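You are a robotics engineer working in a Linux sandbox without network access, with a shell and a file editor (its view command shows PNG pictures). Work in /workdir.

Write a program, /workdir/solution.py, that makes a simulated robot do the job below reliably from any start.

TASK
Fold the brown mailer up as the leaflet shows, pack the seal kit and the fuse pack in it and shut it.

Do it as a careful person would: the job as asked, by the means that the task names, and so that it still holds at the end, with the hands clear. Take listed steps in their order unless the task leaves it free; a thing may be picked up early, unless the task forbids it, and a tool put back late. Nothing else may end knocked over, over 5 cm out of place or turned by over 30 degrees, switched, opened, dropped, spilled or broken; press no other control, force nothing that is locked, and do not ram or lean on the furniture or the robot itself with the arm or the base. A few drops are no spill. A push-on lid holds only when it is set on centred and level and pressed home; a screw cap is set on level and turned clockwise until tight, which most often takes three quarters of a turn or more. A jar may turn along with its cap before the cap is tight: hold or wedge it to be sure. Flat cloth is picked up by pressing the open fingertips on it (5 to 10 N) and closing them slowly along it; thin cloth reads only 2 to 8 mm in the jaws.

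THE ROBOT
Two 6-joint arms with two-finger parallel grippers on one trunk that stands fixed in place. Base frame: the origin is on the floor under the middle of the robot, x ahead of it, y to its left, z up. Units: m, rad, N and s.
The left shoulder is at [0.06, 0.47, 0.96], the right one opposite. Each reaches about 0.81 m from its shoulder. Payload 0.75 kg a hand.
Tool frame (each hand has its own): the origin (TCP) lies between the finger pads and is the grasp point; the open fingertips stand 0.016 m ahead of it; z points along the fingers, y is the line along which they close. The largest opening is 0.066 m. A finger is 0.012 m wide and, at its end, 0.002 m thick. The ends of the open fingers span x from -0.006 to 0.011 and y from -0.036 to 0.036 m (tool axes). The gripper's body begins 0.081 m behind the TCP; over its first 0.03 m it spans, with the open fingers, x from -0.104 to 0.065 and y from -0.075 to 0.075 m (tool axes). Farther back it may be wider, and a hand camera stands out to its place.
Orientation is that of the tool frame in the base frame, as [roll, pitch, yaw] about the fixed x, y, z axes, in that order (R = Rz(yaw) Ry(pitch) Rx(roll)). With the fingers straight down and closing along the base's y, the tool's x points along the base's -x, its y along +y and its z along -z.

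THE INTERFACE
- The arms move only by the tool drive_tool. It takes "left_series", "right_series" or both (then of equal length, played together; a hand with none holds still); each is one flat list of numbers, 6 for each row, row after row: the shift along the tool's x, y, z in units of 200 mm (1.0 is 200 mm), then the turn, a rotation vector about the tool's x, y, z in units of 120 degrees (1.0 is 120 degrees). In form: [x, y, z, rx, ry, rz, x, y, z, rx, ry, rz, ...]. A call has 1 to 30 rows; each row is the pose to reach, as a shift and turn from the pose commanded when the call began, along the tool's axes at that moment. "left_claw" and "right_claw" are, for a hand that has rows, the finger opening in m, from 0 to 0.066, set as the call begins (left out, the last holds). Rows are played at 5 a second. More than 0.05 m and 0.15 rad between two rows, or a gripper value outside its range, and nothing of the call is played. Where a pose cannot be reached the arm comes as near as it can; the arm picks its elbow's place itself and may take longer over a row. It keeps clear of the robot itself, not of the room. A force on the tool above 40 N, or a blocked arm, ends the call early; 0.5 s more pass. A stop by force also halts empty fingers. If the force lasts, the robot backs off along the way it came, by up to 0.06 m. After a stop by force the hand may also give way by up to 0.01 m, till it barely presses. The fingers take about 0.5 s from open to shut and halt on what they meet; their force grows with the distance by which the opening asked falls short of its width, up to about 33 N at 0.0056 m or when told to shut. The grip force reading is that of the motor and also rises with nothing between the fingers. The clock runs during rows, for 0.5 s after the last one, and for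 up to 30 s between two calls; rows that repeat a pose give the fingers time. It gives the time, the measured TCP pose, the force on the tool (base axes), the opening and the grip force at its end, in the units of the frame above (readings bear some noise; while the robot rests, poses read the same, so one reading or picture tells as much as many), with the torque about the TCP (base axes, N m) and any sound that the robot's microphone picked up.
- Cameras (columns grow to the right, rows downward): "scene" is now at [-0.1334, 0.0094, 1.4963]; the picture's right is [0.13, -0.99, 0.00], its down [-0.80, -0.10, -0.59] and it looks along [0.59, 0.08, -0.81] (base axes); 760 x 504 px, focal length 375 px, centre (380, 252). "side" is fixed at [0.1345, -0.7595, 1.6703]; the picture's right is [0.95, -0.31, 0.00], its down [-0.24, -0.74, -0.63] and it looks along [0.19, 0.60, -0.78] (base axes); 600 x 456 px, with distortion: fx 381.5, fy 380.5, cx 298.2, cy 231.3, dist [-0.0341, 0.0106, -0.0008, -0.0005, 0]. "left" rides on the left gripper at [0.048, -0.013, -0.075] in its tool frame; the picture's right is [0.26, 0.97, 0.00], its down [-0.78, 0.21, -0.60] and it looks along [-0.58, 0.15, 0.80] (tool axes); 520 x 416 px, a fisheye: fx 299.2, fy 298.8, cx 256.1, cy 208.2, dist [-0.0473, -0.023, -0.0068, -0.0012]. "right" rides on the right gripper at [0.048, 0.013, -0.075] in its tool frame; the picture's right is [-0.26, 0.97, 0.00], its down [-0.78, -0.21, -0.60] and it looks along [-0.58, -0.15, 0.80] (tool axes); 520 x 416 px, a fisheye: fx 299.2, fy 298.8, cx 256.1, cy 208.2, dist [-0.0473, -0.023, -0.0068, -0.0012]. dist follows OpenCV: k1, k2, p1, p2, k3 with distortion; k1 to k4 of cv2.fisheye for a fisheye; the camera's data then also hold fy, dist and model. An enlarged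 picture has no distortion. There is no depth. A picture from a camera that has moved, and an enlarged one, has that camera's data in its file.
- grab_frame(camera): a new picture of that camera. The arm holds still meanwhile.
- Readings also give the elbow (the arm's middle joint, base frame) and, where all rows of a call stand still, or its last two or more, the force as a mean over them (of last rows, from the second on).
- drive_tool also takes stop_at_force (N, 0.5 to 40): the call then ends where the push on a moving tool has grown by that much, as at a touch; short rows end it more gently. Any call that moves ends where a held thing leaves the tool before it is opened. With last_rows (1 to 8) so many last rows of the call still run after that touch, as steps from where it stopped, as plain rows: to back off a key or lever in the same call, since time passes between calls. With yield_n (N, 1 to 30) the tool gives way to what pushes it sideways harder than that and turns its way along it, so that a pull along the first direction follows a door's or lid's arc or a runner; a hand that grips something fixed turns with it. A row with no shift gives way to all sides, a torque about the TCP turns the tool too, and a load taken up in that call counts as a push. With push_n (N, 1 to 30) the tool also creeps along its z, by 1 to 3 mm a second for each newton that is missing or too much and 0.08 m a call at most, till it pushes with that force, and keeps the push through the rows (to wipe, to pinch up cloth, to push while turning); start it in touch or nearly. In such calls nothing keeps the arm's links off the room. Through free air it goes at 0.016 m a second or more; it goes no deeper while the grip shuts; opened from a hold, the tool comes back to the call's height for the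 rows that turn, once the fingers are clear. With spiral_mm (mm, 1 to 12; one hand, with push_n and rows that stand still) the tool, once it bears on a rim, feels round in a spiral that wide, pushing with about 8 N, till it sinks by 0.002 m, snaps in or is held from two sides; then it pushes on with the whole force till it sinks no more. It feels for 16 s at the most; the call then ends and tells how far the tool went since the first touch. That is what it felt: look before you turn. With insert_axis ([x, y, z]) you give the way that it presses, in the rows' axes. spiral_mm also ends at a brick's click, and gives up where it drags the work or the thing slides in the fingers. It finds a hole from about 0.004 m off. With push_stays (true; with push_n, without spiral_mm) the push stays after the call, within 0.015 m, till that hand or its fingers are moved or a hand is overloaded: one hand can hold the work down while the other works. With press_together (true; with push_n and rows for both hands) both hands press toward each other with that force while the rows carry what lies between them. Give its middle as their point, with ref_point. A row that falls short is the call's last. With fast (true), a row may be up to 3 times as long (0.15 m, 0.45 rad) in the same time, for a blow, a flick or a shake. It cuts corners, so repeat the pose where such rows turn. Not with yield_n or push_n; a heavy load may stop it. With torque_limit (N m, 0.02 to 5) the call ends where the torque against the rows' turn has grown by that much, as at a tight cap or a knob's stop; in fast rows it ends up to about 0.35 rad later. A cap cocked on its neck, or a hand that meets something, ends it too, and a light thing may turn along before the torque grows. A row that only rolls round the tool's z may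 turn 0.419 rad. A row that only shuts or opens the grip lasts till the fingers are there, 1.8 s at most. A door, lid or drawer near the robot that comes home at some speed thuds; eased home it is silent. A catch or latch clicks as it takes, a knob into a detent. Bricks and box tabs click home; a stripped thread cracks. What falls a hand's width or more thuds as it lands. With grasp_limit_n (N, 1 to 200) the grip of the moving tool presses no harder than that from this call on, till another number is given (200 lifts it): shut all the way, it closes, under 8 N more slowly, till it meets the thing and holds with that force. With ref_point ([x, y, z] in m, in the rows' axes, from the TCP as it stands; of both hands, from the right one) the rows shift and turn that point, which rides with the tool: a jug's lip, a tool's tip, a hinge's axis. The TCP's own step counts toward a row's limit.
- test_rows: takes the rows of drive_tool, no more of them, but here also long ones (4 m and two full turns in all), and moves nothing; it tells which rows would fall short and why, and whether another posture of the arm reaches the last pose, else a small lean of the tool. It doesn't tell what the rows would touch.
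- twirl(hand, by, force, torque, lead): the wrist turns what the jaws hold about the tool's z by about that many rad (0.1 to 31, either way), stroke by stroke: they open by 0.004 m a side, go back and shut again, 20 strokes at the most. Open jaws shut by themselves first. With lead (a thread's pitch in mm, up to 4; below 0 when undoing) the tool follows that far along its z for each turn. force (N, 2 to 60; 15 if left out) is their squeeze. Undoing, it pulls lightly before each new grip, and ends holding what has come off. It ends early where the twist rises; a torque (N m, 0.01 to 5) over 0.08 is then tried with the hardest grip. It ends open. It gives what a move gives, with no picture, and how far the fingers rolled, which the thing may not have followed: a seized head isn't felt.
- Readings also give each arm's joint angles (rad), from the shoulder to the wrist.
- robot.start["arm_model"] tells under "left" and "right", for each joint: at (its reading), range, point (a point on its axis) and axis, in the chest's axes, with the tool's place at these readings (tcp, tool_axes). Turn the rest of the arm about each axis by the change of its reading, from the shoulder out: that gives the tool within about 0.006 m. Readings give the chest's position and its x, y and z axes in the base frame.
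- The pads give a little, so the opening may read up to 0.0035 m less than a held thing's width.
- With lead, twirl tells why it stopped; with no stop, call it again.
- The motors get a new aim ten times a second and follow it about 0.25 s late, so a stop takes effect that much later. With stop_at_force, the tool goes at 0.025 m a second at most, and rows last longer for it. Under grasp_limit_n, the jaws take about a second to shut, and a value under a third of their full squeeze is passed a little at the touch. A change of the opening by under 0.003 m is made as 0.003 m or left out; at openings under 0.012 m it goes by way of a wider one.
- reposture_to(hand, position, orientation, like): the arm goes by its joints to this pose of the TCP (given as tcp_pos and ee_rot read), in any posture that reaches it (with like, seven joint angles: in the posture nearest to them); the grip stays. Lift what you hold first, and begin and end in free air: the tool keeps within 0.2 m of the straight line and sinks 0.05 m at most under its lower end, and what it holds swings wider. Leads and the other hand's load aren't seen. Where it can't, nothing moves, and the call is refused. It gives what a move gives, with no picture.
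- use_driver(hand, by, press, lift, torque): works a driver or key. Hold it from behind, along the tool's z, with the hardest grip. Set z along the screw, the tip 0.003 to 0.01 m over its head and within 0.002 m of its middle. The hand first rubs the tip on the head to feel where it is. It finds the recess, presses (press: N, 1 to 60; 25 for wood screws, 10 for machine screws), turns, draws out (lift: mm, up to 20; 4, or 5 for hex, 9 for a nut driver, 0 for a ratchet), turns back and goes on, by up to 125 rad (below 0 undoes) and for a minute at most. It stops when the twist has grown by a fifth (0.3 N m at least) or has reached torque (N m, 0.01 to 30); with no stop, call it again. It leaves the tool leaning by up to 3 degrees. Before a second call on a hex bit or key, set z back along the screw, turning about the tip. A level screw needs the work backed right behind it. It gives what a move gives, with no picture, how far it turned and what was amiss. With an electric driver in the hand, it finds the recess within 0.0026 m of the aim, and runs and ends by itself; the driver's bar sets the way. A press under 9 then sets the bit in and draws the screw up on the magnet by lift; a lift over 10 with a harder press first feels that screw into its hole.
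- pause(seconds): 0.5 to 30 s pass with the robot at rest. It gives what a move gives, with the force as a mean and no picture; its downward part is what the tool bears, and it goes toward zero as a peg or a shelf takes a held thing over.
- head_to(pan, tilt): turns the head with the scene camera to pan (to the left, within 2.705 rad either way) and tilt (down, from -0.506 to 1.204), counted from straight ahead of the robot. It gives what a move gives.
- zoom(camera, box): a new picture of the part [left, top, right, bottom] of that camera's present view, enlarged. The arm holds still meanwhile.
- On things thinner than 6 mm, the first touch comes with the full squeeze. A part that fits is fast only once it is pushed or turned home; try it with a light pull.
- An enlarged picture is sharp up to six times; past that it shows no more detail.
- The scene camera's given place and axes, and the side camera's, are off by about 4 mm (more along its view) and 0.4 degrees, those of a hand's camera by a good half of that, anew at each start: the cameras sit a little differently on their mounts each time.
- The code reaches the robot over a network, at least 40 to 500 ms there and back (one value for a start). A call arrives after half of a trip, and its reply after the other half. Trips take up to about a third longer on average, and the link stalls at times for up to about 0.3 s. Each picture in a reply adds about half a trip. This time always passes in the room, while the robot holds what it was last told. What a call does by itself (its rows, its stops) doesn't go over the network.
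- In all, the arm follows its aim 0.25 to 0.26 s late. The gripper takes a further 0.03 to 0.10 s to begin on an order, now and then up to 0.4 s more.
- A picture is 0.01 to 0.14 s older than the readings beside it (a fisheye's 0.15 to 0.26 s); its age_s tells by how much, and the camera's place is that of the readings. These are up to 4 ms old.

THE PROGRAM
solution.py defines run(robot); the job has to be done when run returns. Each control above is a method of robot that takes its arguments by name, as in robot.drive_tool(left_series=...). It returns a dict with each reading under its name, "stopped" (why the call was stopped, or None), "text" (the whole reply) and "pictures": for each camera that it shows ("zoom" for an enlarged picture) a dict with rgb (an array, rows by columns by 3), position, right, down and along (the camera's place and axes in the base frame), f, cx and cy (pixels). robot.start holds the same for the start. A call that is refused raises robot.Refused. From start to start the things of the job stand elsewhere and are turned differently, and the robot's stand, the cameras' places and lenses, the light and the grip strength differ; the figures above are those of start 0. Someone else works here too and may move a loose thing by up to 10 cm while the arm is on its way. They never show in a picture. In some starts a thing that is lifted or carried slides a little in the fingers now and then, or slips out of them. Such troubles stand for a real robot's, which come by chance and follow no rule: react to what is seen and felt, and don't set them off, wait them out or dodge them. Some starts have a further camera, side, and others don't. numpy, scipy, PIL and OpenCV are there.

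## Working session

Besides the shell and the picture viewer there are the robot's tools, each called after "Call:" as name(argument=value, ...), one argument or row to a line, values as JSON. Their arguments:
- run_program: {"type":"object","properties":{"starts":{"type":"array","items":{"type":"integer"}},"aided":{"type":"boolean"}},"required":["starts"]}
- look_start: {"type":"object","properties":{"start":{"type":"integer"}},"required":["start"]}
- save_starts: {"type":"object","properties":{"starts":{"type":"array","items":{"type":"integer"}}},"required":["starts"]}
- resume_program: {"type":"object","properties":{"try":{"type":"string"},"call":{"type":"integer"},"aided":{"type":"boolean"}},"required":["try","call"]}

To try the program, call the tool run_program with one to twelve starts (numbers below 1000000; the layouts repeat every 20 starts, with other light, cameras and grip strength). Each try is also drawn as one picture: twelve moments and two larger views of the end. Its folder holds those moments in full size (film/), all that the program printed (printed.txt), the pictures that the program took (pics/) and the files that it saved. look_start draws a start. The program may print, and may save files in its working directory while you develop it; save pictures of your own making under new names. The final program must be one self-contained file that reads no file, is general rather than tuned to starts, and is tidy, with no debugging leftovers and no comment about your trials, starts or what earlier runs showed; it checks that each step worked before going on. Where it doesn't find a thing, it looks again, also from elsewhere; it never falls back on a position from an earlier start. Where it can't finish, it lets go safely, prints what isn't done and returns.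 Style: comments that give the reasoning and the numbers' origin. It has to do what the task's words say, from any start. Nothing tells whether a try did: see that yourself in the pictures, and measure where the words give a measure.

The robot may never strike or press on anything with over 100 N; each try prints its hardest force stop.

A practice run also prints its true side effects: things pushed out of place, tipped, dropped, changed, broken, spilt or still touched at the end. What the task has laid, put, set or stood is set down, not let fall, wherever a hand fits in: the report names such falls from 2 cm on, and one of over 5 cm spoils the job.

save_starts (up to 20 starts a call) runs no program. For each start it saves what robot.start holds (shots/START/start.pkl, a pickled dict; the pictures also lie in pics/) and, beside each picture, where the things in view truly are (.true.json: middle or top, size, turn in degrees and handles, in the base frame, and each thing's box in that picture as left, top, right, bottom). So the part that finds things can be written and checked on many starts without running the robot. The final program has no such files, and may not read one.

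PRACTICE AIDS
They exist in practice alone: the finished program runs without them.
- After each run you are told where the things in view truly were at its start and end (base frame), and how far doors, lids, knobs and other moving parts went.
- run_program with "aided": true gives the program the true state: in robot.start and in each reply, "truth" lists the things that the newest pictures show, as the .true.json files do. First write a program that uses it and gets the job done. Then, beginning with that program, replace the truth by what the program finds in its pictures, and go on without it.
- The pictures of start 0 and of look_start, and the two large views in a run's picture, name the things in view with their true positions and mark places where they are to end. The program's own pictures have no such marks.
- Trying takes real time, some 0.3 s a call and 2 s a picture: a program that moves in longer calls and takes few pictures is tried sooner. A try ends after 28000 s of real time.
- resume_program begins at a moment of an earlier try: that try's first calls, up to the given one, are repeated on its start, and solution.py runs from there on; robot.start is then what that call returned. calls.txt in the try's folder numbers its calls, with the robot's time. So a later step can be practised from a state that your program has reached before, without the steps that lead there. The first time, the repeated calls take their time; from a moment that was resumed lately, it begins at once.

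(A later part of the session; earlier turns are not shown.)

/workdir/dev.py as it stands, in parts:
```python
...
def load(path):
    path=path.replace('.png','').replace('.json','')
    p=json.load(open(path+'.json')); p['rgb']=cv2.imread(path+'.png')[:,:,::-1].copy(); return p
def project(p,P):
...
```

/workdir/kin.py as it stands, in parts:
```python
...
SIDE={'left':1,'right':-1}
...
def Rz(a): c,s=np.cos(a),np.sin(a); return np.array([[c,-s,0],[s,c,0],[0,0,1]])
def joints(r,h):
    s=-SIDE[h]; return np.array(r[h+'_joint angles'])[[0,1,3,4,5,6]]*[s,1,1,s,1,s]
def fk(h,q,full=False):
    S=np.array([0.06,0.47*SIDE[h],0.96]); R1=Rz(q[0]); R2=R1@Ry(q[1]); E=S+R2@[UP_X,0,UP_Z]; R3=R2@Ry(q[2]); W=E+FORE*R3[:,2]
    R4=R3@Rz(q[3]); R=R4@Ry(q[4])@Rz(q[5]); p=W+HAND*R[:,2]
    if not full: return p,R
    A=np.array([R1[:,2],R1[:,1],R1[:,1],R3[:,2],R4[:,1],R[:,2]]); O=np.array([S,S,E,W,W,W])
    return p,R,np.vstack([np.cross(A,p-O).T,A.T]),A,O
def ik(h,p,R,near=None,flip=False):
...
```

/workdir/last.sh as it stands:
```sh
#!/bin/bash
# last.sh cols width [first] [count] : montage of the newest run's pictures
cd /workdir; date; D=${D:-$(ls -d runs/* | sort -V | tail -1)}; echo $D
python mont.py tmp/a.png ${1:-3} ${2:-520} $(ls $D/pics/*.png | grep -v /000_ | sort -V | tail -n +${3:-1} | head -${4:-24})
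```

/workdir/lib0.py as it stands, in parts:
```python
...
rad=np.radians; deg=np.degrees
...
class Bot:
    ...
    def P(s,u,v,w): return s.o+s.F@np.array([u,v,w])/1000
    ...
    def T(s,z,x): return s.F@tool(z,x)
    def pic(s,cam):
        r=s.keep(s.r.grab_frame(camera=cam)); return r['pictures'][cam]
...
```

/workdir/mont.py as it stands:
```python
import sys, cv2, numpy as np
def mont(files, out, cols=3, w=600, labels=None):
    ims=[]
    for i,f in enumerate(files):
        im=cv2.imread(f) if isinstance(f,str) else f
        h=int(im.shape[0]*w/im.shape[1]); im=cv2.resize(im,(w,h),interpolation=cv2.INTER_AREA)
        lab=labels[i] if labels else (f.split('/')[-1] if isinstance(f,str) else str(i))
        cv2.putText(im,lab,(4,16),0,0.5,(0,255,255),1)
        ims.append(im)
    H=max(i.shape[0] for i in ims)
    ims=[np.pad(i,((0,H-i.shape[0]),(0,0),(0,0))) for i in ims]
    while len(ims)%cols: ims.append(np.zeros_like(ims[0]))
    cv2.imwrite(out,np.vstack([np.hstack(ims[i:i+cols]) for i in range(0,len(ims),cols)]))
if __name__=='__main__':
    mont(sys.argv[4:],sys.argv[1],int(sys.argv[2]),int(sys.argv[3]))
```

Call:
run_program(
  starts=[6,0,14],
  aided=true,
)

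```text
start 6: the program ran to its end; ended at 494 s after 269 calls; force stops 0; side effects: none; picture: runs/008_start6/film.png
truly, at the start (base frame, m): brown mailer middle [0.343, -0.005, 0.741], turned -83.0 degrees; seal kit middle [0.539, 0.279, 0.749], turned 55.0 degrees; brown mailer inside top [0.347, -0.004, 0.743], turned -83.0 degrees; fuse pack middle [0.5, -0.23, 0.749], turned -88.0 degrees; brown mailer left outer wall middle [0.327, 0.124, 0.741], turned to -0.0 degrees (shut 90.0, open 0.0); brown mailer left wall top middle [0.323, 0.159, 0.741], turned to 0.0 degrees (shut 90.0, open 0.0); brown mailer left inner wall middle [0.318, 0.193, 0.741], turned to 0.0 degrees (shut 90.0, open 0.0); brown mailer left back ear middle [0.416, 0.126, 0.741], turned to 0.0 degrees (shut 90.0, open 0.0); brown mailer left front ear middle [0.239, 0.104, 0.741], turned to -0.0 degrees (shut 90.0, open 0.0); brown mailer back wall middle [0.433, 0.006, 0.741], turned to -0.0 degrees (shut 90.0, open 0.0); brown mailer front wall middle [0.253, -0.016, 0.741], turned to 0.0 degrees (shut 90.0, open 0.0); brown mailer left lid wing middle [0.508, 0.127, 0.741], turned to 0.0 degrees (shut 90.0, open 0.0); brown mailer lid middle [0.521, 0.017, 0.741], turned to -0.0 degrees (shut 90.0, open 0.0); brown mailer right outer wall middle [0.359, -0.134, 0.741], turned to -0.0 degrees (shut 90.0, open 0.0); brown mailer right back ear middle [0.446, -0.114, 0.741], turned to 0.0 degrees (shut 90.0, open 0.0); brown mailer right front ear middle [0.269, -0.136, 0.741], turned to -0.0 degrees (shut 90.0, open 0.0)
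truly, at the end (base frame, m): brown mailer middle [0.341, -0.005, 0.742], turned -83.0 degrees; seal kit middle [0.539, 0.279, 0.749], turned 55.0 degrees; brown mailer inside top [0.345, -0.005, 0.743], turned -83.0 degrees; fuse pack middle [0.5, -0.23, 0.749], turned -88.0 degrees; brown mailer right inner wall middle [0.366, -0.203, 0.742], turned to -0.0 degrees (shut 90.0, open 0.0); brown mailer left inner wall middle [0.317, 0.192, 0.742], turned to -0.0 degrees (shut 90.0, open 0.0); brown mailer right wall top middle [0.362, -0.169, 0.742], turned to -0.0 degrees (shut 90.0, open 0.0); brown mailer left wall top middle [0.321, 0.158, 0.742], turned to -0.0 degrees (shut 90.0, open 0.0); brown mailer right outer wall middle [0.357, -0.134, 0.742], turned to 0.0 degrees (shut 90.0, open 0.0); brown mailer right front ear middle [0.268, -0.136, 0.742], turned to 0.0 degrees (shut 90.0, open 0.0); brown mailer left outer wall middle [0.326, 0.124, 0.742], turned to 0.0 degrees (shut 90.0, open 0.0); brown mailer left back ear middle [0.415, 0.126, 0.742], turned to 0.0 degrees (shut 90.0, open 0.0); brown mailer right back ear middle [0.445, -0.115, 0.742], turned to 0.0 degrees (shut 90.0, open 0.0); brown mailer left front ear middle [0.238, 0.104, 0.742], turned to 0.0 degrees (shut 90.0, open 0.0); brown mailer left lid wing middle [0.507, 0.126, 0.742], turned to 0.0 degrees (shut 90.0, open 0.0)
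truly, parts that move: brown mailer left outer wall turns from 90 (shut) to 0 (open) degrees: -0 at the start, -0 to -0 on the way, 0 at the end; brown mailer left wall top turns from 90 (shut) to 0 (open) degrees: 0 at the start, 0 to 0 on the way, -0 at the end; brown mailer left inner wall turns from 90 (shut) to 0 (open) degrees: 0 at the start, 0 to 0 on the way, -0 at the end; brown mailer left back ear turns from 90 (shut) to 0 (open) degrees: 0 at the start, 0 to 0 on the way, 0 at the end; brown mailer left front ear turns from 90 (shut) to 0 (open) degrees: -0 at the start, -0 to -0 on the way, 0 at the end; brown mailer back wall turns from 90 (shut) to 0 (open) degrees: -0 at the start, -0 to -0 on the way, 0 at the end; brown mailer front wall turns from 90 (shut) to 0 (open) degrees: 0 at the start, 0 to 0 on the way, 0 at the end; brown mailer left lid wing turns from 90 (shut) to 0 (open) degrees: 0 at the start, 0 to 0 on the way, 0 at the end

start 0: the program crashed; ended at 216 s after 134 calls; force stops 1, the hardest at 40 N; side effects: none; picture: runs/008_start0/film.png
truly, at the start (base frame, m): brown mailer middle [0.342, 0.127, 0.741], turned -82.0 degrees; seal kit middle [0.592, 0.402, 0.749], turned -153.0 degrees; brown mailer inside top [0.346, 0.128, 0.743], turned -82.0 degrees; fuse pack middle [0.615, -0.2, 0.749], turned 79.0 degrees; brown mailer left back ear middle [0.413, 0.26, 0.741], turned to 0.0 degrees (shut 90.0, open 0.0); brown mailer left outer wall middle [0.323, 0.256, 0.741], turned to -0.0 degrees (shut 90.0, open 0.0); brown mailer left wall top middle [0.318, 0.291, 0.741], turned to 0.0 degrees (shut 90.0, open 0.0); brown mailer left inner wall middle [0.313, 0.324, 0.741], turned to 0.0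 degrees (shut 90.0, open 0.0); brown mailer left lid wing middle [0.504, 0.263, 0.741], turned to 0.0 degrees (shut 90.0, open 0.0); brown mailer back wall middle [0.432, 0.141, 0.741], turned to -0.0 degrees (shut 90.0, open 0.0); brown mailer left front ear middle [0.236, 0.234, 0.741], turned to -0.0 degrees (shut 90.0, open 0.0); brown mailer lid middle [0.52, 0.154, 0.741], turned to -0.0 degrees (shut 90.0, open 0.0); brown mailer front wall middle [0.253, 0.114, 0.741], turned to 0.0 degrees (shut 90.0, open 0.0); brown mailer tuck flap middle [0.604, 0.166, 0.741], turned to -0.0 degrees (shut 90.0, open 0.0); brown mailer right back ear middle [0.448, 0.021, 0.741], turned to 0.0 degrees (shut 90.0, open 0.0); brown mailer right outer wall middle [0.361, -0.001, 0.741], turned to -0.0 degrees (shut 90.0, open 0.0)
truly, at the end (base frame, m): brown mailer middle [0.342, 0.128, 0.742], turned -82.0 degrees; seal kit middle [0.592, 0.402, 0.749], turned -153.0 degrees; brown mailer inside top [0.346, 0.128, 0.743], turned -82.0 degrees; fuse pack middle [0.615, -0.2, 0.749], turned 79.0 degrees; brown mailer left inner wall middle [0.313, 0.325, 0.742], turned to -0.0 degrees (shut 90.0, open 0.0); brown mailer left wall top middle [0.318, 0.291, 0.742], turned to -0.0 degrees (shut 90.0, open 0.0); brown mailer left outer wall middle [0.323, 0.256, 0.742], turned to 0.0 degrees (shut 90.0, open 0.0); brown mailer left back ear middle [0.413, 0.261, 0.742], turned to 0.0 degrees (shut 90.0, open 0.0); brown mailer left front ear middle [0.236, 0.235, 0.742], turned to 0.0 degrees (shut 90.0, open 0.0); brown mailer left lid wing middle [0.504, 0.263, 0.742], turned to 0.0 degrees (shut 90.0, open 0.0); brown mailer back wall middle [0.432, 0.141, 0.742], turned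 to -0.0 degrees (shut 90.0, open 0.0); brown mailer front wall middle [0.253, 0.115, 0.742], turned to 0.0 degrees (shut 90.0, open 0.0); brown mailer lid middle [0.52, 0.154, 0.741], turned to 0.0 degrees (shut 90.0, open 0.0); brown mailer right inner wall middle [0.371, -0.069, 0.742], turned to 0.0 degrees (shut 90.0, open 0.0); brown mailer tuck flap middle [0.604, 0.166, 0.741], turned to 0.0 degrees (shut 90.0, open 0.0)
truly, parts that move: brown mailer left back ear turns from 90 (shut) to 0 (open) degrees: 0 at the start, 0 to 0 on the way, 0 at the end; brown mailer left outer wall turns from 90 (shut) to 0 (open) degrees: -0 at the start, -0 to -0 on the way, 0 at the end; brown mailer left wall top turns from 90 (shut) to 0 (open) degrees: 0 at the start, 0 to 0 on the way, -0 at the end; brown mailer left inner wall turns from 90 (shut) to 0 (open) degrees: 0 at the start, 0 to 0 on the way, -0 at the end; brown mailer left lid wing turns from 90 (shut) to 0 (open) degrees: 0 at the start, 0 to 0 on the way, 0 at the end; brown mailer back wall turns from 90 (shut) to 0 (open) degrees: -0 at the start, -0 to -0 on the way, -0 at the end; brown mailer left front ear turns from 90 (shut) to 0 (open) degrees: -0 at the start, -0 to -0 on the way, 0 at the end; brown mailer lid turns from 90 (shut) to 0 (open) degrees: -0 at the start, -0 to -0 on the way, 0 at the end
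STOP stopped in row 3 (left hand): the force on the tool passed its limit at 40 N (the readings are from after the stop); the commanded pose is now the measured one
Traceback (most recent call last):
  File "solution.py", line 107, in run
    b.jump(h,P(60,100*sg,130),DOWN)
    ~~~~~~^^^^^^^^^^^^^^^^^^^^^^^^^
  File "solution.py", line 50, in jump
    s.keep(s.r.reposture_to(hand=h,position=[float(v) for v in p-TIP*R[:,2]],orientation=[float(v) for v in Rot.from_matrix(R).as_euler('xyz')],**k)); s.cmd[h]=(np.array(p,float),R)
           ~~~~~~~~~~~~~~~~^^^^^^^^^^^^^^^^^^^^^^^^^^^^^^^^^^^^^^^^^^^^^^^^^^^^^^^^^^^^^^^^^^^^^^^^^^^^^^^^^^^^^^^^^^^^^^^^^^^^^^^^^^^^^^^^^^^^^^^^^
Refused: it found no way there; nothing moved

start 14: the program ran to its end; ended at 452 s after 263 calls; force stops 1, the hardest at 41 N; side effects: none; picture: runs/008_start14/film.png
truly, at the start (base frame, m): brown mailer middle [0.329, 0.047, 0.741], turned -98.0 degrees; seal kit middle [0.545, 0.277, 0.749], turned 99.0 degrees; brown mailer inside top [0.333, 0.047, 0.743], turned -98.0 degrees; fuse pack middle [0.546, -0.152, 0.749], turned -3.0 degrees; brown mailer left inner wall middle [0.357, 0.245, 0.741], turned to 0.0 degrees (shut 90.0, open 0.0); brown mailer left wall top middle [0.352, 0.211, 0.741], turned to 0.0 degrees (shut 90.0, open 0.0); brown mailer left back ear middle [0.434, 0.155, 0.741], turned to 0.0 degrees (shut 90.0, open 0.0); brown mailer left outer wall middle [0.347, 0.176, 0.741], turned to -0.0 degrees (shut 90.0, open 0.0); brown mailer left lid wing middle [0.523, 0.132, 0.741], turned to 0.0 degrees (shut 90.0, open 0.0); brown mailer right outer wall middle [0.312, -0.081, 0.741], turned to -0.0 degrees (shut 90.0, open 0.0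); brown mailer right wall top middle [0.307, -0.116, 0.741], turned to 0.0 degrees (shut 90.0, open 0.0); brown mailer right back ear middle [0.401, -0.085, 0.741], turned to 0.0 degrees (shut 90.0, open 0.0); brown mailer right inner wall middle [0.302, -0.15, 0.741], turned to 0.0 degrees (shut 90.0, open 0.0); brown mailer right front ear middle [0.224, -0.06, 0.741], turned to -0.0 degrees (shut 90.0, open 0.0); brown mailer left front ear middle [0.258, 0.18, 0.741], turned to -0.0 degrees (shut 90.0, open 0.0); brown mailer back wall middle [0.419, 0.035, 0.741], turned to -0.0 degrees (shut 90.0, open 0.0)
truly, at the end (base frame, m): brown mailer middle [0.332, 0.047, 0.741], turned -98.0 degrees; seal kit middle [0.545, 0.277, 0.749], turned 99.0 degrees; brown mailer inside top [0.336, 0.046, 0.743], turned -98.0 degrees; fuse pack middle [0.546, -0.152, 0.749], turned -3.0 degrees; brown mailer left inner wall middle [0.359, 0.244, 0.742], turned to 0.0 degrees (shut 90.0, open 0.0); brown mailer left wall top middle [0.354, 0.21, 0.742], turned to 0.0 degrees (shut 90.0, open 0.0); brown mailer left outer wall middle [0.35, 0.176, 0.742], turned to 0.0 degrees (shut 90.0, open 0.0); brown mailer left front ear middle [0.26, 0.179, 0.742], turned to 0.0 degrees (shut 90.0, open 0.0); brown mailer right inner wall middle [0.304, -0.15, 0.742], turned to 0.0 degrees (shut 90.0, open 0.0); brown mailer left back ear middle [0.437, 0.155, 0.742], turned to 0.0 degrees (shut 90.0, open 0.0); brown mailer right wall top middle [0.309, -0.116, 0.742], turned to 0.0 degrees (shut 90.0, open 0.0); brown mailer right outer wall middle [0.314, -0.082, 0.742], turned to 0.0 degrees (shut 90.0, open 0.0); brown mailer right back ear middle [0.403, -0.085, 0.742], turned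 to 0.0 degrees (shut 90.0, open 0.0); brown mailer left lid wing middle [0.525, 0.132, 0.742], turned to 0.0 degrees (shut 90.0, open 0.0)
truly, parts that move: brown mailer left inner wall turns from 90 (shut) to 0 (open) degrees: 0 at the start, 0 to 0 on the way, 0 at the end; brown mailer left wall top turns from 90 (shut) to 0 (open) degrees: 0 at the start, 0 to 0 on the way, 0 at the end; brown mailer left back ear turns from 90 (shut) to 0 (open) degrees: 0 at the start, 0 to 0 on the way, 0 at the end; brown mailer left outer wall turns from 90 (shut) to 0 (open) degrees: -0 at the start, -0 to -0 on the way, 0 at the end; brown mailer left lid wing turns from 90 (shut) to 0 (open) degrees: 0 at the start, 0 to 0 on the way, 0 at the end; brown mailer right outer wall turns from 90 (shut) to 0 (open) degrees: -0 at the start, -0 to -0 on the way, 0 at the end; brown mailer right wall top turns from 90 (shut) to 0 (open) degrees: 0 at the start, 0 to 0 on the way, 0 at the end; brown mailer right back ear turns from 90 (shut) to 0 (open) degrees: 0 at the start, 0 to 0 on the way, 0 at the end
STOP stopped in row 4 (left hand): the force on the tool passed its limit at 41 N (the readings are from after the stop); the commanded pose is now the measured one
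```

```bash
cd /workdir && cat > ident.py <<'EOF'
from dev import *; from kin import *
np.set_printoptions(suppress=True,linewidth=200,precision=1)
for st in (6,14):
  D=pickle.load(open(f'runs/008_start{st}/log.pkl','rb'))
  for h in('left','right'):
    E=[];S=[];G=[];prev=None
    for l in D['log']:
        if l['h']!=h: continue
        r=l['r']; Rm=Rot.from_euler('xyz',r[h+'_ee_rot']).as_matrix(); pm=r[h+'_tcp_pos']+0.016*Rm[:,2]
        q=ik(h,pm,Rm,joints(r,h)); qc=ik(h,*l['cmd'],q); p,R,J,A,O=fk(h,q,True)
        if l['kind']=='press':
            if st==6:
                F=np.array(r[h+'_mean force']); print('   e',(qc-q)*1000,'JtF',J[:3].T@F,'F',F,r[h+'_ft_torque'])
            continue
        if prev is not None:
            # gravity lever of: elbow, wrist, hand centre
            g=[np.cross(A,X-O)[:,2] for X in (O[2],O[3],O[3]+0.1*R[:,2],O[3]+0.1*R[:,2]-0.1*R[:,0])]
            g[0][2:]=0; g[3]=g[3]-g[2]
            E.append(qc-q); S.append(np.sign(qc-prev)*(np.abs(q-pq)>0.003)); G.append(np.array(g))
        prev=qc; pq=q
    E=np.array(E)*1000;S=np.array(S);G=np.array(G)
    print(st,h)
    for j in range(6):
        m=S[:,j]!=0; X=np.c_[S[m,j],G[m,:,j]]; c=np.linalg.lstsq(X,E[m,j],rcond=1e-4)[0]
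        print('  j',j+1,m.sum(),c,'rms %.1f'%np.std(E[m,j]-X@c),'mean %.1f'%E[m,j].mean())
EOF
python ident.py
```

```text
   e [ -0.7   7.1   0.4  -5.1 -14.2   4.9] JtF [ 0.  -6.1 -0.8 -0.1  1.2 -0. ] F [-4.4  6.8 15.9] [0.12, 0.21, -0.08]
   e [ -0.7  13.5   0.7  -6.4 -20.7   6.5] JtF [ 0.1 -7.5 -0.1 -0.   2.  -0. ] F [-6.8 10.7 20.7] [0.15, 0.23, -0.08]
   e [ 17.   19.9 -12.5  -4.1 -20.7   6.6] JtF [-0.9 -7.7  2.7 -0.2  4.  -0. ] F [-13.9  17.7  25.4] [-0.02, 0.09, -0.14]
   e [31.4 17.6 -8.7  0.  -9.3 10.1] JtF [-2.  -6.9  0.6 -0.6  2.5 -0. ] F [-11.2   9.8  20. ] [-0.1, 0.04, -0.06]
   e [-19.5   2.   18.   -1.5   5.9   7.3] JtF [ 1.4 -6.8 -6.8  0.  -2.7  0. ] F [ 8.3 -7.4  8.7] [-0.04, 0.09, 0.04]
   e [-31.8   3.4  15.1  -2.2   6.4   5.4] JtF [ 2.3 -6.9 -6.4  0.3 -2.5  0. ] F [ 8.8 -5.1  9.8] [-0.1, 0.04, 0.07]
   e [13.3 11.4  8.3 -2.4  4.7 18.1] JtF [-1.  -5.3 -3.  -0.4 -0.5 -0. ] F [-1.3 -1.7 10.3] [-0.23, -0.12, 0.02]
   e [ -3.8   9.8  -6.3  -2.  -13.5   2.5] JtF [ 0.1 -5.   1.2  0.   2.2 -0. ] F [-6.9 10.8 15.5] [-0.06, 0.1, -0.01]
   e [ 4.5 -0.5 12.3 -2.1 -5.4 10.2] JtF [-0.1 -6.9 -4.8 -0.3 -1.3 -0. ] F [ 2.1 -3.5 12. ] [0.09, 0.15, -0.04]
   e [  4.7 -11.5  12.5  -0.1   5.3   7.7] JtF [-0.4 -3.9 -4.1 -0.3 -1.6  0. ] F [ 3.1 -6.2  4.8] [-0.19, -0.13, 0.04]
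   e [  4.9 -20.4  12.4  -2.7   1.5   9.1] JtF [-0.1 -2.5 -3.7 -0.2 -1.8 -0. ] F [ 4.3 -6.9  1.4] [-0.21, -0.08, 0.07]
6 left
  j 1 97 [1.6 0.  0.  0.  0. ] rms 1.6 mean -0.2
  j 2 69 [ 15.3  39.8 -16.6  39.8  -0.3] rms 2.4 mean -22.5
  j 3 94 [ 5.8 -0.  -0.5 21.8  3.1] rms 3.9 mean -6.0
  j 4 97 [ 2.2  0.   0.  98.   8. ] rms 3.0 mean -1.0
  j 5 97 [ 2.7  0.   0.  40.   4. ] rms 3.6 mean -1.4
  j 6 97 [  2.    0.    0.   -0.  -11.5] rms 3.8 mean 0.3
   e [  1.8  10.    1.6   5.3 -15.5  -3.7] JtF [-0.3 -6.6 -1.7  0.1  0.8 -0. ] F [-3.  -5.1 15.9] [-0.21, 0.2, 0.1]
   e [  2.5  16.8   0.5   4.1 -20.   -3.1] JtF [-0.3 -8.6 -1.2  0.1  1.8 -0. ] F [-6.1 -9.3 22.2] [-0.27, 0.3, 0.11]
   e [-11.   21.5  -9.2   3.2 -21.8 -11.3] JtF [ 0.6 -8.6  1.   0.2  3.4 -0. ] F [-11.9 -14.5  25.3] [-0.2, 0.23, 0.07]
   e [-22.6  21.7 -11.   -0.6 -13.1 -10.1] JtF [ 1.4 -8.1  0.8  0.5  3.2  0. ] F [-12.3 -12.4  23.3] [0.01, 0.08, 0.04]
   e [15.9  6.3 19.1  1.7  6.9 -6.5] JtF [-1.3 -7.9 -7.7  0.2 -2.9  0. ] F [ 9.   8.2 10.5] [-0.04, 0.1, -0.03]
   e [26.7  3.2 26.2  4.9  5.9 -8.1] JtF [-1.9 -8.3 -8.   0.1 -3.1  0. ] F [10.1  7.6 11.3] [-0.04, 0.11, 0.0]
   e [-11.5  18.4   4.3  -2.4  -3.3 -17.3] JtF [ 0.7 -7.8 -1.8  0.4  1.1  0. ] F [-5.5 -5.1 18.9] [0.11, 0.02, -0.07]
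   e [ 11.   16.2  -9.5   3.8 -26.1  -1.1] JtF [-0.5 -7.4  2.7 -0.2  4.1  0. ] F [-12.1 -18.8  24.6] [-0.03, 0.11, 0.01]
   e [ -1.4   7.5   6.2   4.2 -12.1 -11.9] JtF [-0.3 -8.6 -3.7  0.3  0.1  0. ] F [-1.  -2.5 18.3] [-0.2, 0.24, 0.09]
   e [-1.4 -3.1  5.9  1.6 -1.5 -8.5] JtF [ 0.3 -5.9 -3.7  0.4 -0.7  0. ] F [ 0.8  2.  10.8] [0.03, 0.0, 0.0]
   e [ -0.8 -13.8   6.4  -2.9   6.4  -1.5] JtF [-0.2 -2.8 -3.   0.2 -1.2  0. ] F [3.3 4.1 3.3] [0.17, -0.1, -0.11]
6 right
  j 1 97 [1.4 0.  0.  0.  0. ] rms 1.5 mean -0.2
  j 2 67 [ 15.3  39.9 -35.9  54.6 -14.3] rms 2.3 mean -21.6
  j 3 95 [ 6.3 -0.  34.8  1.9 11.4] rms 3.7 mean -10.4
  j 4 97 [ 3.3  0.   0.  57.8  3.6] rms 3.1 mean -0.5
  j 5 97 [ 2.7  0.   0.   1.1 11.4] rms 3.3 mean 1.0
  j 6 97 [ 2.6  0.   0.   0.  33.3] rms 3.6 mean 1.0
14 left
  j 1 97 [2.5 0.  0.  0.  0. ] rms 2.0 mean -0.6
  j 2 70 [ 13.7 -11.5  -4.3  48.6   8.7] rms 3.1 mean -18.9
  j 3 94 [ 6.   0.  40.3 -9.6 -6.4] rms 5.3 mean -7.9
  j 4 96 [ 3.  0.  0. 90.  3.] rms 2.8 mean 0.4
  j 5 97 [ 2.5  0.   0.  31.4  2. ] rms 4.0 mean 0.7
  j 6 97 [ 2.8  0.   0.  -0.  -6.5] rms 3.4 mean 0.2
14 right
  j 1 97 [1.7 0.  0.  0.  0. ] rms 2.0 mean -0.3
  j 2 71 [ 14.   64.7 -68.7  78.4 -13. ] rms 4.5 mean -22.2
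  j 3 90 [  6.   -0.   79.9 -50.6  -8.3] rms 5.8 mean -7.0
  j 4 97 [ 2.7  0.   0.  94.9  9.8] rms 3.1 mean 0.0
  j 5 93 [ 3.2  0.   0.  94.3 -1.1] rms 4.4 mean 0.7
  j 6 97 [ 3.   0.   0.   0.  23.8] rms 5.1 mean 0.9
```

```bash
cd /workdir
cat > fit0.py <<'EOF'
from dev import *; from kin import *
np.set_printoptions(suppress=True,linewidth=200,precision=1)
H=[(-111.5,0),(-114.5,7.5),(-122,10.5),(-122,95),(-120,95),(-117.5,125),(-104,150),(-66,150),(-62,146),None,(-60.5,150),(-60.5,161.3),(-56.5,161.3),(-53.5,229),(-42,229),None,(-19,229),(19,229),None,(42,229),(53.5,229),(56.5,161.3),(60.5,161.3),(60.5,150),None,(62,146),(66,150),(104,150),(117.5,125),(119,105),None,(130,106),(138,115),(148,124),(160,133),(173,140.5),(211,140.5),(229.5,87),(236.5,87),(236.5,81.5),(270.5,81.5),(279,80),(286,75),(291,68),(292.5,59.5),(292.5,0),None,(18.5,89),(18.5,93.5),None,(20,93.5),(41,93.5),None,(41,89),(20,89),None,(-41,93.5),(-20,93.5),None,(-20,89),(-41,89)]
PT=[];NM=[];slot=False
for a,b in zip(H,H[1:]):
    if a is None or b is None: continue
    a=np.array(a,float);b=np.array(b,float);L=np.linalg.norm(b-a);n=int(round(L/4))
    if L<5: continue
    t=(b-a)/L; nn=np.array([-t[1],t[0]])
    if 88<a[1]<94 and abs(a[0])<50: nn=-nn
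    for k in range(n):
        p=a+(b-a)*(k+.5)/n
        for s in(1,-1): PT.append([p[0],s*p[1],3]);NM.append([nn[0],s*nn[1],0])
PT=np.array(PT)/1000;NM=np.array(NM)
def fit(pic,f,x,sig,widths=(25,15,8,5,3,3)):
    g=cv2.GaussianBlur(pic['rgb'].astype(np.float32).mean(2),(0,0),0.8); x=np.array(x,float);x0=x.copy()
    for w in widths:
        uv=project(pic,f(x,PT)); T=np.cross(NM,[0,0,1]); t=project(pic,f(x,PT+T*1e-3))-uv; o=project(pic,f(x,PT+NM*1e-3))-uv
        n=np.c_[-t[:,1],t[:,0]]; n/=np.linalg.norm(n,axis=1)[:,None]+1e-9; n*=np.sign((n*o).sum(1))[:,None]
        s=np.arange(-w-1,w+1.01,0.5); S=(uv[:,None]+n[:,None]*s[None,:,None]-0.5).astype(np.float32)
        pr=cv2.remap(g,S[...,0],S[...,1],cv2.INTER_LINEAR,borderMode=cv2.BORDER_REPLICATE); d=pr[:,:-2]-pr[:,2:]
        k=np.clip(d.argmax(1),1,d.shape[1]-2); i=np.arange(len(k)); a,b,c=d[i,k-1],d[i,k],d[i,k+1]
        off=s[1:-1][k]+0.25*np.clip((a-c)/(a-2*b+c-1e-6),-2,2)
        Hh,W=g.shape; ok=(b>12)&(uv[:,0]>5)&(uv[:,1]>5)&(uv[:,0]<W-5)&(uv[:,1]<Hh-5)
        if pic.get('model')=='fisheye': ok&=np.hypot(uv[:,0]-pic['cx'],uv[:,1]-pic['cy'])<265
        tg=uv+n*off[:,None]
        for it in range(5):
            res=lambda x:((project(pic,f(x,PT[ok]))-tg[ok])*n[ok]).sum(1)
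            r=res(x); J=np.array([(res(x+e*1e-5)-r)/1e-5 for e in np.eye(len(x))]).T
            wt=1/(1+(r/max(0.7,w/5))**2)**(1 if it<2 else 2); x-=np.linalg.solve(J.T@(J*wt[:,None])+np.diag(1/sig**2),J.T@(wt*r)+(x-x0)/sig**2)
    return x,(np.abs(r)<1).sum(),ok.sum(),np.median(np.abs(r))
if __name__=='__main__':
 out={}
 for st in (6,14):
  D=pickle.load(open(f'runs/008_start{st}/log.pkl','rb'))
  T={t['name']:t for t in json.load(open(f'shots/{st}/pics/000_scene.true.json'))['things']}; m=T['brown mailer']; d=np.array(T['brown mailer left inner wall']['centre'])-m['centre']; psi=np.arctan2(-d[0],d[1])
  x0=[*m['centre'][:2],psi]; W=lambda x,P:P@Rz(x[2]).T+[x[0],x[1],0.74]
  x,*z=fit(D['zoom'],W,x0,np.array([.1,.1,.1])); print(st,'scene',(x-x0)*[1000,1000,57.3],z)
  for l in D['log']:
    if l['pic'] is None: continue
    h=l['h'];r=l['r']; Rm=Rot.from_euler('xyz',r[h+'_ee_rot']).as_matrix(); pm=r[h+'_tcp_pos']+0.016*Rm[:,2]
    f=lambda x,P:(W(x0,P)-pm-x[:3])@Rot.from_rotvec(x[3:]).as_matrix()+pm
    x,*z=fit(l['pic'],f,np.zeros(6),np.array([.01]*3+[.1]*3),(40,30,20,12,8,5,3,3)); q=ik(h,pm,Rm,joints(r,h)); J=fk(h,q,True)[2]
    out.setdefault((st,h),[]).append((q,x,z))
    print(h[0],'dp',x[:3]*1000,'dr',x[3:]*57.3,'dq',np.linalg.solve(J,x)*1000,'q',q,z[0],z[1],'%.2f'%z[2])
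 pickle.dump(out,open('tmp/err.pkl','wb'))
EOF
python fit0.py
```

```text
6 scene [-2.1  0.3  0.1] [np.int64(357), np.int64(415), np.float64(0.4076105428270575)]
l dp [-1.9 -4.3  3.7] dr [-2.6 -1.4  1. ] dq [  1.5 -36.5  47.1 -28.5 -57.5   6.3] q [-0.6  0.6  1.5 -0.2  1.3  0.5] 266 283 0.13
l dp [-2.4 -5.5  4.5] dr [-2.8 -0.9  1.2] dq [  1.  -37.4  49.  -30.1 -58.    5.7] q [-0.8  0.7  1.2 -0.3  1.5  0.2] 254 264 0.17
l dp [-3.2 -2.4  8.5] dr [-2.8 -0.9  1.3] dq [ -4.1 -41.8  61.  -31.  -70.1   4.5] q [-0.9  0.7  1.4 -0.3  0.8 -0.1] 187 196 0.15
l dp [-2.9 -1.5  7.7] dr [-2.3 -1.5  1.5] dq [ -4.  -40.2  49.1 -24.9 -56.4  -4.7] q [-0.8  0.5  1.8 -0.2  0.7  0.3] 179 186 0.18
l dp [6.2 1.5 5.7] dr [-1.4 -2.3  2.4] dq [  6.9 -31.1  38.9 -29.7 -60.2  14.4] q [-0.6  0.5  1.7 -0.7  0.8  2.6] 206 217 0.18
l dp [15.2  0.3  0.8] dr [-5.   7.6 -8. ] dq [ 100.9  -75.2   94.3 -183.5 -231.7  244.8] q [-1.2  0.8  1.3  0.7  0.8  1.5] 44 84 0.91
l dp [ -5.6 -11.7   0.3] dr [-3.5 -0.3 -0.1] dq [ -9.  -25.1  29.2 -36.  -53.5  -4.4] q [-0.8  0.7  1.3  0.2  1.4 -2.3] 114 116 0.19
l dp [-3.3 -6.6  6.4] dr [-3.2 -0.5  0.6] dq [ -3.2 -31.4  37.4 -23.1 -56.9  -5.4] q [-1.   0.7  1.4  0.1  1.   1.6] 154 161 0.14
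l dp [-0.7 -7.1  5.1] dr [-3.3 -0.7  0.8] dq [  1.1 -32.8  44.7 -27.8 -65.2   4. ] q [-0.9  0.8  1.1 -0.1  1.3  2. ] 142 151 0.12
l dp [-3.3 -3.9  6.4] dr [-3.4 -0.7  0.4] dq [   0.2  -71.3  121.8  -24.5 -106.4   -2.3] q [-0.9  1.   0.7 -0.   1.3  1.3] 161 165 0.13
l dp [-7.1 -7.9  8.1] dr [-3.1 -0.2  0.2] dq [ -8.9 -36.2  50.  -23.6 -58.7 -12. ] q [-0.9  0.9  1.1  0.1  0.9 -1.7] 142 146 0.10
l dp [-2.8 -8.7  6.6] dr [-3.1 -2.   1.3] dq [ -7.7 -44.2  49.2 -30.9 -68.8   1.5] q [-0.7  0.6  1.5 -0.3  1.3 -1.4] 112 113 0.20
l dp [-5.7 -7.4  3. ] dr [-3.1 -0.2 -0.2] dq [ -6.  -30.7  33.4 -25.  -48.8  -5.2] q [-0.9  0.6  1.6  0.4  1.1  1.7] 176 176 0.22
l dp [-9.8 -4.6  7.1] dr [-3.1  0.  -0.1] dq [ -9.5 -38.   54.5 -16.6 -59.9 -17.7] q [-1.   0.6  1.4  0.3  0.7 -1. ] 172 176 0.15
r dp [0.4 5.1 0.5] dr [0.2 0.1 0.3] dq [  6.6   8.7 -17.6  -4.1   7.6   9.5] q [ 0.6  0.6  1.8  0.9  0.6 -2.5] 222 229 0.18
r dp [ 2.5  4.6 -0.6] dr [0.1 0.2 0.3] dq [  2.7  16.1 -27.3  -3.5  12.9   6. ] q [ 0.6  0.6  1.6  0.7  0.8 -1.4] 228 238 0.17
r dp [ 2.6 -0.2 -1.9] dr [0.1 0.2 0.2] dq [ -5.2   9.8 -11.    5.1   3.9  -9.8] q [0.7 0.7 1.3 0.2 1.  1. ] 136 141 0.15
r dp [ 0.1 -0.1 -2.3] dr [-0.4 -0.2  0.2] dq [  2.2   5.4   0.7 -11.2  -1.6   6.4] q [ 0.9  0.6  1.5 -0.5  0.8  2.7] 109 112 0.22
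r dp [  3.8   7.7 -16.3] dr [3.8 1.  1.4] dq [ -21.6   56.6  -10.5  142.1  -20.2 -159.4] q [ 0.7  0.6  1.6  0.6  0.7 -2.6] 102 155 0.47
r dp [-7.7  4.3  1.6] dr [-0.6 -5.6  0.6] dq [  47.3  -62.9  107.9  -76.2 -109.8   61.2] q [ 0.8  0.7  1.2  0.   1.3 -2.2] 84 140 0.64
r dp [-0.3  2.1 -0.5] dr [0.2 0.1 0. ] dq [ 1.5  5.4 -8.   2.6  0.3  0.2] q [ 1.   0.7  1.1  0.   1.  -1.3] 170 171 0.15
r dp [1.3 3.1 0. ] dr [ 0.4 -0.1 -0.3] dq [ -0.    7.9 -14.1  -0.1   0.8   4.8] q [ 1.2  0.7  1.3 -0.6  0.8 -0.5] 182 182 0.15
r dp [ 3.6  2.6 -0.8] dr [0.2 0.3 0.4] dq [ -4.5  20.3 -36.1   9.   18.8 -11.2] q [ 0.8  0.8  1.1  0.2  0.9 -0.5] 112 116 0.16
r dp [ 1.8 -2.5 -0.9] dr [ 0.  -0.6  0.4] dq [ -2.9  -5.1  15.1 -13.2 -18.    2.6] q [ 0.8  0.7  1.5 -0.4  1.1  1.6] 66 78 0.23
r dp [ 0.3  3.9 -1.1] dr [0.  0.1 0.3] dq [  5.3  12.8 -19.8   0.7   7.3   3.5] q [ 0.6  0.8  1.2  0.4  1.3 -1.8] 239 241 0.17
r dp [-0.5 -2.4 -0.9] dr [0.2 0.2 0.1] dq [ -3.2 -11.4  24.7   3.9 -15.8  -2.9] q [ 1.   0.9  0.9 -0.3  1.2  2.4] 121 124 0.14
r dp [-0.6  3.1  0.2] dr [ 0.3 -0.  -0.1] dq [ 3.1  4.7 -8.2  1.4 -1.4  4.1] q [ 1.1  0.7  1.3 -0.   0.7 -1.4] 148 160 0.24
r dp [ 3.9 -1.7 -1.5] dr [0.1 0.1 0.2] dq [-10.1   6.6  -6.8   2.8  -3.3 -14.1] q [ 0.8  0.6  1.7 -0.3  1.   1.1] 56 64 0.08
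14 scene [1.3 8.1 0.4] [np.int64(171), np.int64(385), np.float64(1.1443002961457676)]
l dp [ 2.6 -0.7 -3.1] dr [-1.   2.   1.1] dq [ 17.2  28.1 -32.6 -32.1  28.   10.9] q [-0.5  0.6  1.5 -0.1  1.3  0.5] 211 224 0.18
l dp [ 0.9  3.1 -7.6] dr [0.3 2.2 1.1] dq [ 16.1  24.3 -27.2 -33.8  23.    8.2] q [-1.1  0.9  0.8  0.3  1.5  0.9] 160 162 0.15
l dp [ 5.1 -0.3 -3.7] dr [-0.6  1.9  1.5] dq [ 17.6  27.7 -33.6 -35.4  26.8  10.7] q [-0.6  0.3  1.9 -0.1  0.7  0.7] 214 216 0.15
l dp [ 0.7 -3.1 -1.2] dr [-1.1  2.   0.5] dq [  9.5  33.9 -49.8 -35.5  33.8  -3.2] q [-0.6  1.   0.8 -0.4  1.6  1. ] 189 204 0.17
l dp [ 1.  -2.  -2.2] dr [-0.4  1.8  1.4] dq [ 11.   18.7 -21.6 -30.3  19.6  -0.1] q [-0.8  0.6  1.5 -0.3  1.   1.3] 143 150 0.14
l dp [ 4.5  3.6 -4.7] dr [-0.2  2.   1.4] dq [ 24.9  21.9 -20.2 -34.6  22.5  17.5] q [-0.8  0.5  1.7 -0.1  0.8 -0.2] 181 181 0.16
l dp [ 2.4  5.3 -4.8] dr [-0.2  2.1  1.2] dq [ 24.9  14.2  -4.9 -34.2  15.1  19.5] q [-0.9  0.5  1.6 -0.1  1.  -0.7] 199 202 0.17
l dp [ 1.4  1.8 -6.4] dr [0.1 1.8 1.8] dq [ 15.   25.9 -26.3 -32.1  21.4   8.9] q [-0.8  0.5  1.7  0.4  1.   1. ] 260 263 0.20
l dp [-2.9  1.8 -7.2] dr [0.1 2.  1.4] dq [ 10.7  17.7  -8.5 -31.   11.8   1.6] q [-1.   0.6  1.3  0.3  1.4  1.5] 208 209 0.16
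l dp [ 1.3 -4.  -3.2] dr [-0.6  1.9  1.6] dq [  8.8  25.8 -28.1 -33.5  22.    0. ] q [-0.7  0.4  1.8 -0.2  0.9  1.5] 297 309 0.18
l dp [-2.9 -3.1 -5. ] dr [-1.   1.9  1.1] dq [  5.4  16.8 -11.2 -36.1  13.3   1.2] q [-0.6  0.5  1.5  0.   1.1  2.1] 323 323 0.20
l dp [ 4.3  7.1 -5.5] dr [0.3 1.9 1.7] dq [ 27.7  15.   -8.8 -33.1  16.1  18.7] q [-0.9  0.5  1.7  0.1  0.9 -0.8] 185 190 0.14
l dp [-2.4  1.9 -7.5] dr [-0.2  1.7  1.8] dq [ 10.   19.7 -13.4 -31.5  13.8   1.1] q [-0.8  0.6  1.6  0.4  1.1  1.7] 162 162 0.20
l dp [ 7.5  8.6 -6.3] dr [0.6 1.9 2. ] dq [ 26.   15.7 -16.9 -43.7  24.8  24.7] q [-1.   0.6  1.6  0.3  0.6 -1.1] 155 155 0.20
r dp [3.2 3.2 4.2] dr [ 1.7  0.6 -0.6] dq [ -9.3   2.7  -7.5  42.8  12.6 -25.7] q [ 0.7  0.6  1.8  0.9  0.6 -2.5] 204 211 0.16
r dp [2.7 3.9 2.6] dr [ 2.   1.  -0.4] dq [-12.4   8.5 -10.1  54.1  10.9 -38.6] q [ 0.7  0.6  1.6  0.7  0.8 -1.4] 197 204 0.15
r dp [ 0.1 -0.  -0.2] dr [1.7 1.7 0. ] dq [-17.3   2.1   2.5  52.8   1.5 -40.4] q [0.8 0.7 1.3 0.2 1.  1. ] 165 166 0.15
r dp [-0.1 -5.1 -2.9] dr [ 0.4  2.3 -0.6] dq [-20.2  -2.2  -0.3  61.2   1.9 -49.3] q [ 1.   0.6  1.6 -0.6  0.8  2.7] 104 109 0.10
r dp [1.1 3.1 2.6] dr [ 1.7  1.2 -0.3] dq [-11.4   4.4  -5.1  54.4   8.5 -37.6] q [ 0.8  0.6  1.6  0.6  0.7 -2.6] 185 193 0.15
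r dp [-3.6  1.4 -0.4] dr [1.6 2.2 0.2] dq [-12.1  -0.5   3.7  47.8   1.5 -32.5] q [ 0.9  0.7  1.2  0.   1.3 -2.2] 154 183 0.30
r dp [0.1 0.2 0.6] dr [1.2 2.  0.5] dq [-15.8  -0.7   0.3  50.9  -0.7 -32.7] q [ 1.1  0.9  0.8  0.   1.2 -1.3] 162 162 0.15
r dp [ 2.3 -2.7 -2.9] dr [ 0.2  2.2 -0.5] dq [-17.2   1.4  -6.5  50.4   0.7 -32.4] q [ 1.2  0.9  1.1 -0.5  0.9 -0.6] 185 185 0.17
r dp [2.3 0.5 0.3] dr [1.7 1.6 0.3] dq [-17.8   6.7  -8.6  57.6   3.8 -43.6] q [ 0.9  0.9  1.   0.2  0.9 -0.4] 118 119 0.14
r dp [-2.4 -5.4 -3. ] dr [ 1.4  1.7 -0.1] dq [-19.6 -17.   34.1  38.  -33.  -32.3] q [ 1.   0.6  1.6 -0.4  1.   1.6] 49 52 0.09
r dp [-13.   18.8   8.5] dr [-5.2 -7.9  1.8] dq [ 105.1  -51.1   17.8 -155.4  -66.2  120.1] q [ 0.7  0.7  1.3  0.4  1.2 -1.9] 89 146 0.81
r dp [-0.6 -0.7 -1.6] dr [ 1.   1.8 -0.4] dq [-13.1  -0.9   3.4  47.3  -4.8 -25. ] q [ 1.1  0.7  1.2 -0.2  0.9 -0.9] 186 194 0.16
r dp [0.4 0.6 2.7] dr [2.1 1.7 0.3] dq [-16.3  -3.2  11.8  54.7  -3.5 -46.1] q [0.9 0.9 1.  0.5 1.1 1.2] 147 158 0.13
r dp [ 1.4 -0.2 -1.3] dr [ 1.1  1.6 -0.5] dq [-19.4   5.9  -3.6  61.9   1.9 -52.2] q [0.9 0.3 1.9 0.1 0.6 0.1] 218 224 0.16
```

```bash
cd /workdir && cat > err.py <<'EOF'
from dev import *; from kin import *
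np.set_printoptions(suppress=True,linewidth=200,precision=1)
out=pickle.load(open('tmp/err.pkl','rb'))
for (st,h),L in out.items():
  for mode in ('off','flex','lash'):
    X=[];Y=[]
    for q,x,z in L:
        if z[2]>0.26: continue
        p,R,J,A,O=fk(h,q,True); C=np.zeros((6,6)); C[:3,:3]=R; C[3:,3:]=R
        c=p+R@[0.048,-0.013*SIDE[h],-0.091]; C[:3,3:]=np.cross(R.T,p-c).T
        g=-np.cross(A,O[3]+0.1*R[:,2]-0.015*R[:,0]-O)[:,2]
        M=np.zeros((6,3)); M[0,0]=M[1,1]=1; M[5,2]=1; M[:3,2]=np.cross([0,0,1],p-[0.33,0,0])
        X.append(np.c_[J,C,J*(g*10*np.array([0,.2,.3,1,1,1]) if mode=='flex' else np.tanh(g/0.005))*(mode!='off'),M]);Y.append(x)
    X=np.array(X);Y=np.array(Y); w=np.array([1/0.0007]*3+[1/0.004]*3)
    sig=np.array([0.02]*6+[0.003]*3+[0.005]*3+[0.01]*6+[0.0005,0.0005,0.003])
    Xw=(X*w[:,None]).reshape(-1,X.shape[2]); c=np.linalg.solve(Xw.T@Xw+np.diag(1/sig**2),Xw.T@(Y*w).ravel()); r=Y-X@c
    print(st,h,mode,'off',c[:6]*1000,'cam',c[6:12]*1000,'g',c[12:18]*1000,'rms',r.std(0)*1000)
EOF
python err.py
```

```text
6 left off off [ -3.3 -17.6  26.1 -28.9 -57.5   6.6] cam [ 2.6 -0.1 -4.1 -0.4  2.2  0.3] g [0. 0. 0. 0. 0. 0.] rms [0.7 0.8 0.6 2.4 3.4 2.3]
6 left flex off [ -3.2 -26.4  20.8 -28.9 -57.7   6.2] cam [ 2.4 -0.1 -3.1  0.1  1.5  0.3] g [ 0.   5.  10.4  6.8  2.1  0.9] rms [0.6 0.8 0.5 3.1 3.4 2. ]
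6 left lash off [ -3.3 -15.3  21.5 -29.  -56.8   6.6] cam [ 2.5 -0.1 -3.5 -0.2  1.7  0.3] g [ 0.  -3.8  5.4  0.8  1.5  1.4] rms [0.6 0.8 0.7 2.7 3.3 2.2]
6 right off off [ 0.7  0.1 -3.7  0.1  3.1  2.8] cam [-1.8 -1.7  2.5 -0.6 -1.   0.3] g [0. 0. 0. 0. 0. 0.] rms [0.5 0.6 0.5 2.9 3.6 3. ]
6 right flex off [ 0.7  5.1 -5.3  0.1  3.5  2.6] cam [-1.8 -1.7  2.3 -0.6 -0.8  0.3] g [ 0.  -4.1  1.  -0.9 -1.2 -5.9] rms [0.5 0.6 0.4 2.8 3.6 2.8]
6 right lash off [ 0.7  0.2 -3.1  0.   3.3  2.5] cam [-1.8 -1.7  2.5 -0.6 -0.9  0.3] g [ 0.   0.  -0.8  0.1 -0.5 -3.3] rms [0.5 0.6 0.4 2.5 3.8 2.5]
14 left off off [ 15.1   5.6  -6.4 -35.5  23.4   3.8] cam [-3.4  3.1  3.6 -2.9  0.7 -0. ] g [0. 0. 0. 0. 0. 0.] rms [0.3 0.6 0.3 1.4 1.4 1.4]
14 left flex off [ 15.3   3.9 -10.3 -35.5  22.5   4. ] cam [-3.4  3.   3.4 -3.   1.  -0. ] g [ 0.   1.9  5.9 -3.5 -3.2 -0. ] rms [0.3 0.5 0.3 1.3 1.5 1.4]
14 left lash off [ 15.2   5.1  -5.3 -35.6  22.8   4. ] cam [-3.4  3.   3.3 -3.   0.8 -0. ] g [ 0.   1.3 -1.3 -0.9 -0.2  0.1] rms [0.4 0.5 0.3 1.1 1.5 1.4]
14 right off off [-13.6  -8.2   4.9  46.5   5.3 -27. ] cam [-0.8 -1.1  3.8 -2.  -1.3 -1.6] g [0. 0. 0. 0. 0. 0.] rms [0.6 0.5 0.6 3.2 4.2 3.9]
14 right flex off [-13.6  -7.2   4.3  46.7   6.1 -27.1] cam [-0.8 -1.1  3.8 -2.  -1.1 -1.6] g [ 0.  -0.8  0.2  1.7 -2.6 -4.9] rms [0.6 0.5 0.6 3.2 4.2 3.8]
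14 right lash off [-13.6  -7.1   4.1  46.8   5.9 -27. ] cam [-0.8 -1.1  4.  -2.  -1.2 -1.6] g [ 0.  -1.8  1.   1.3 -0.3 -2.7] rms [0.6 0.5 0.6 2.9 4.4 3.6]
```

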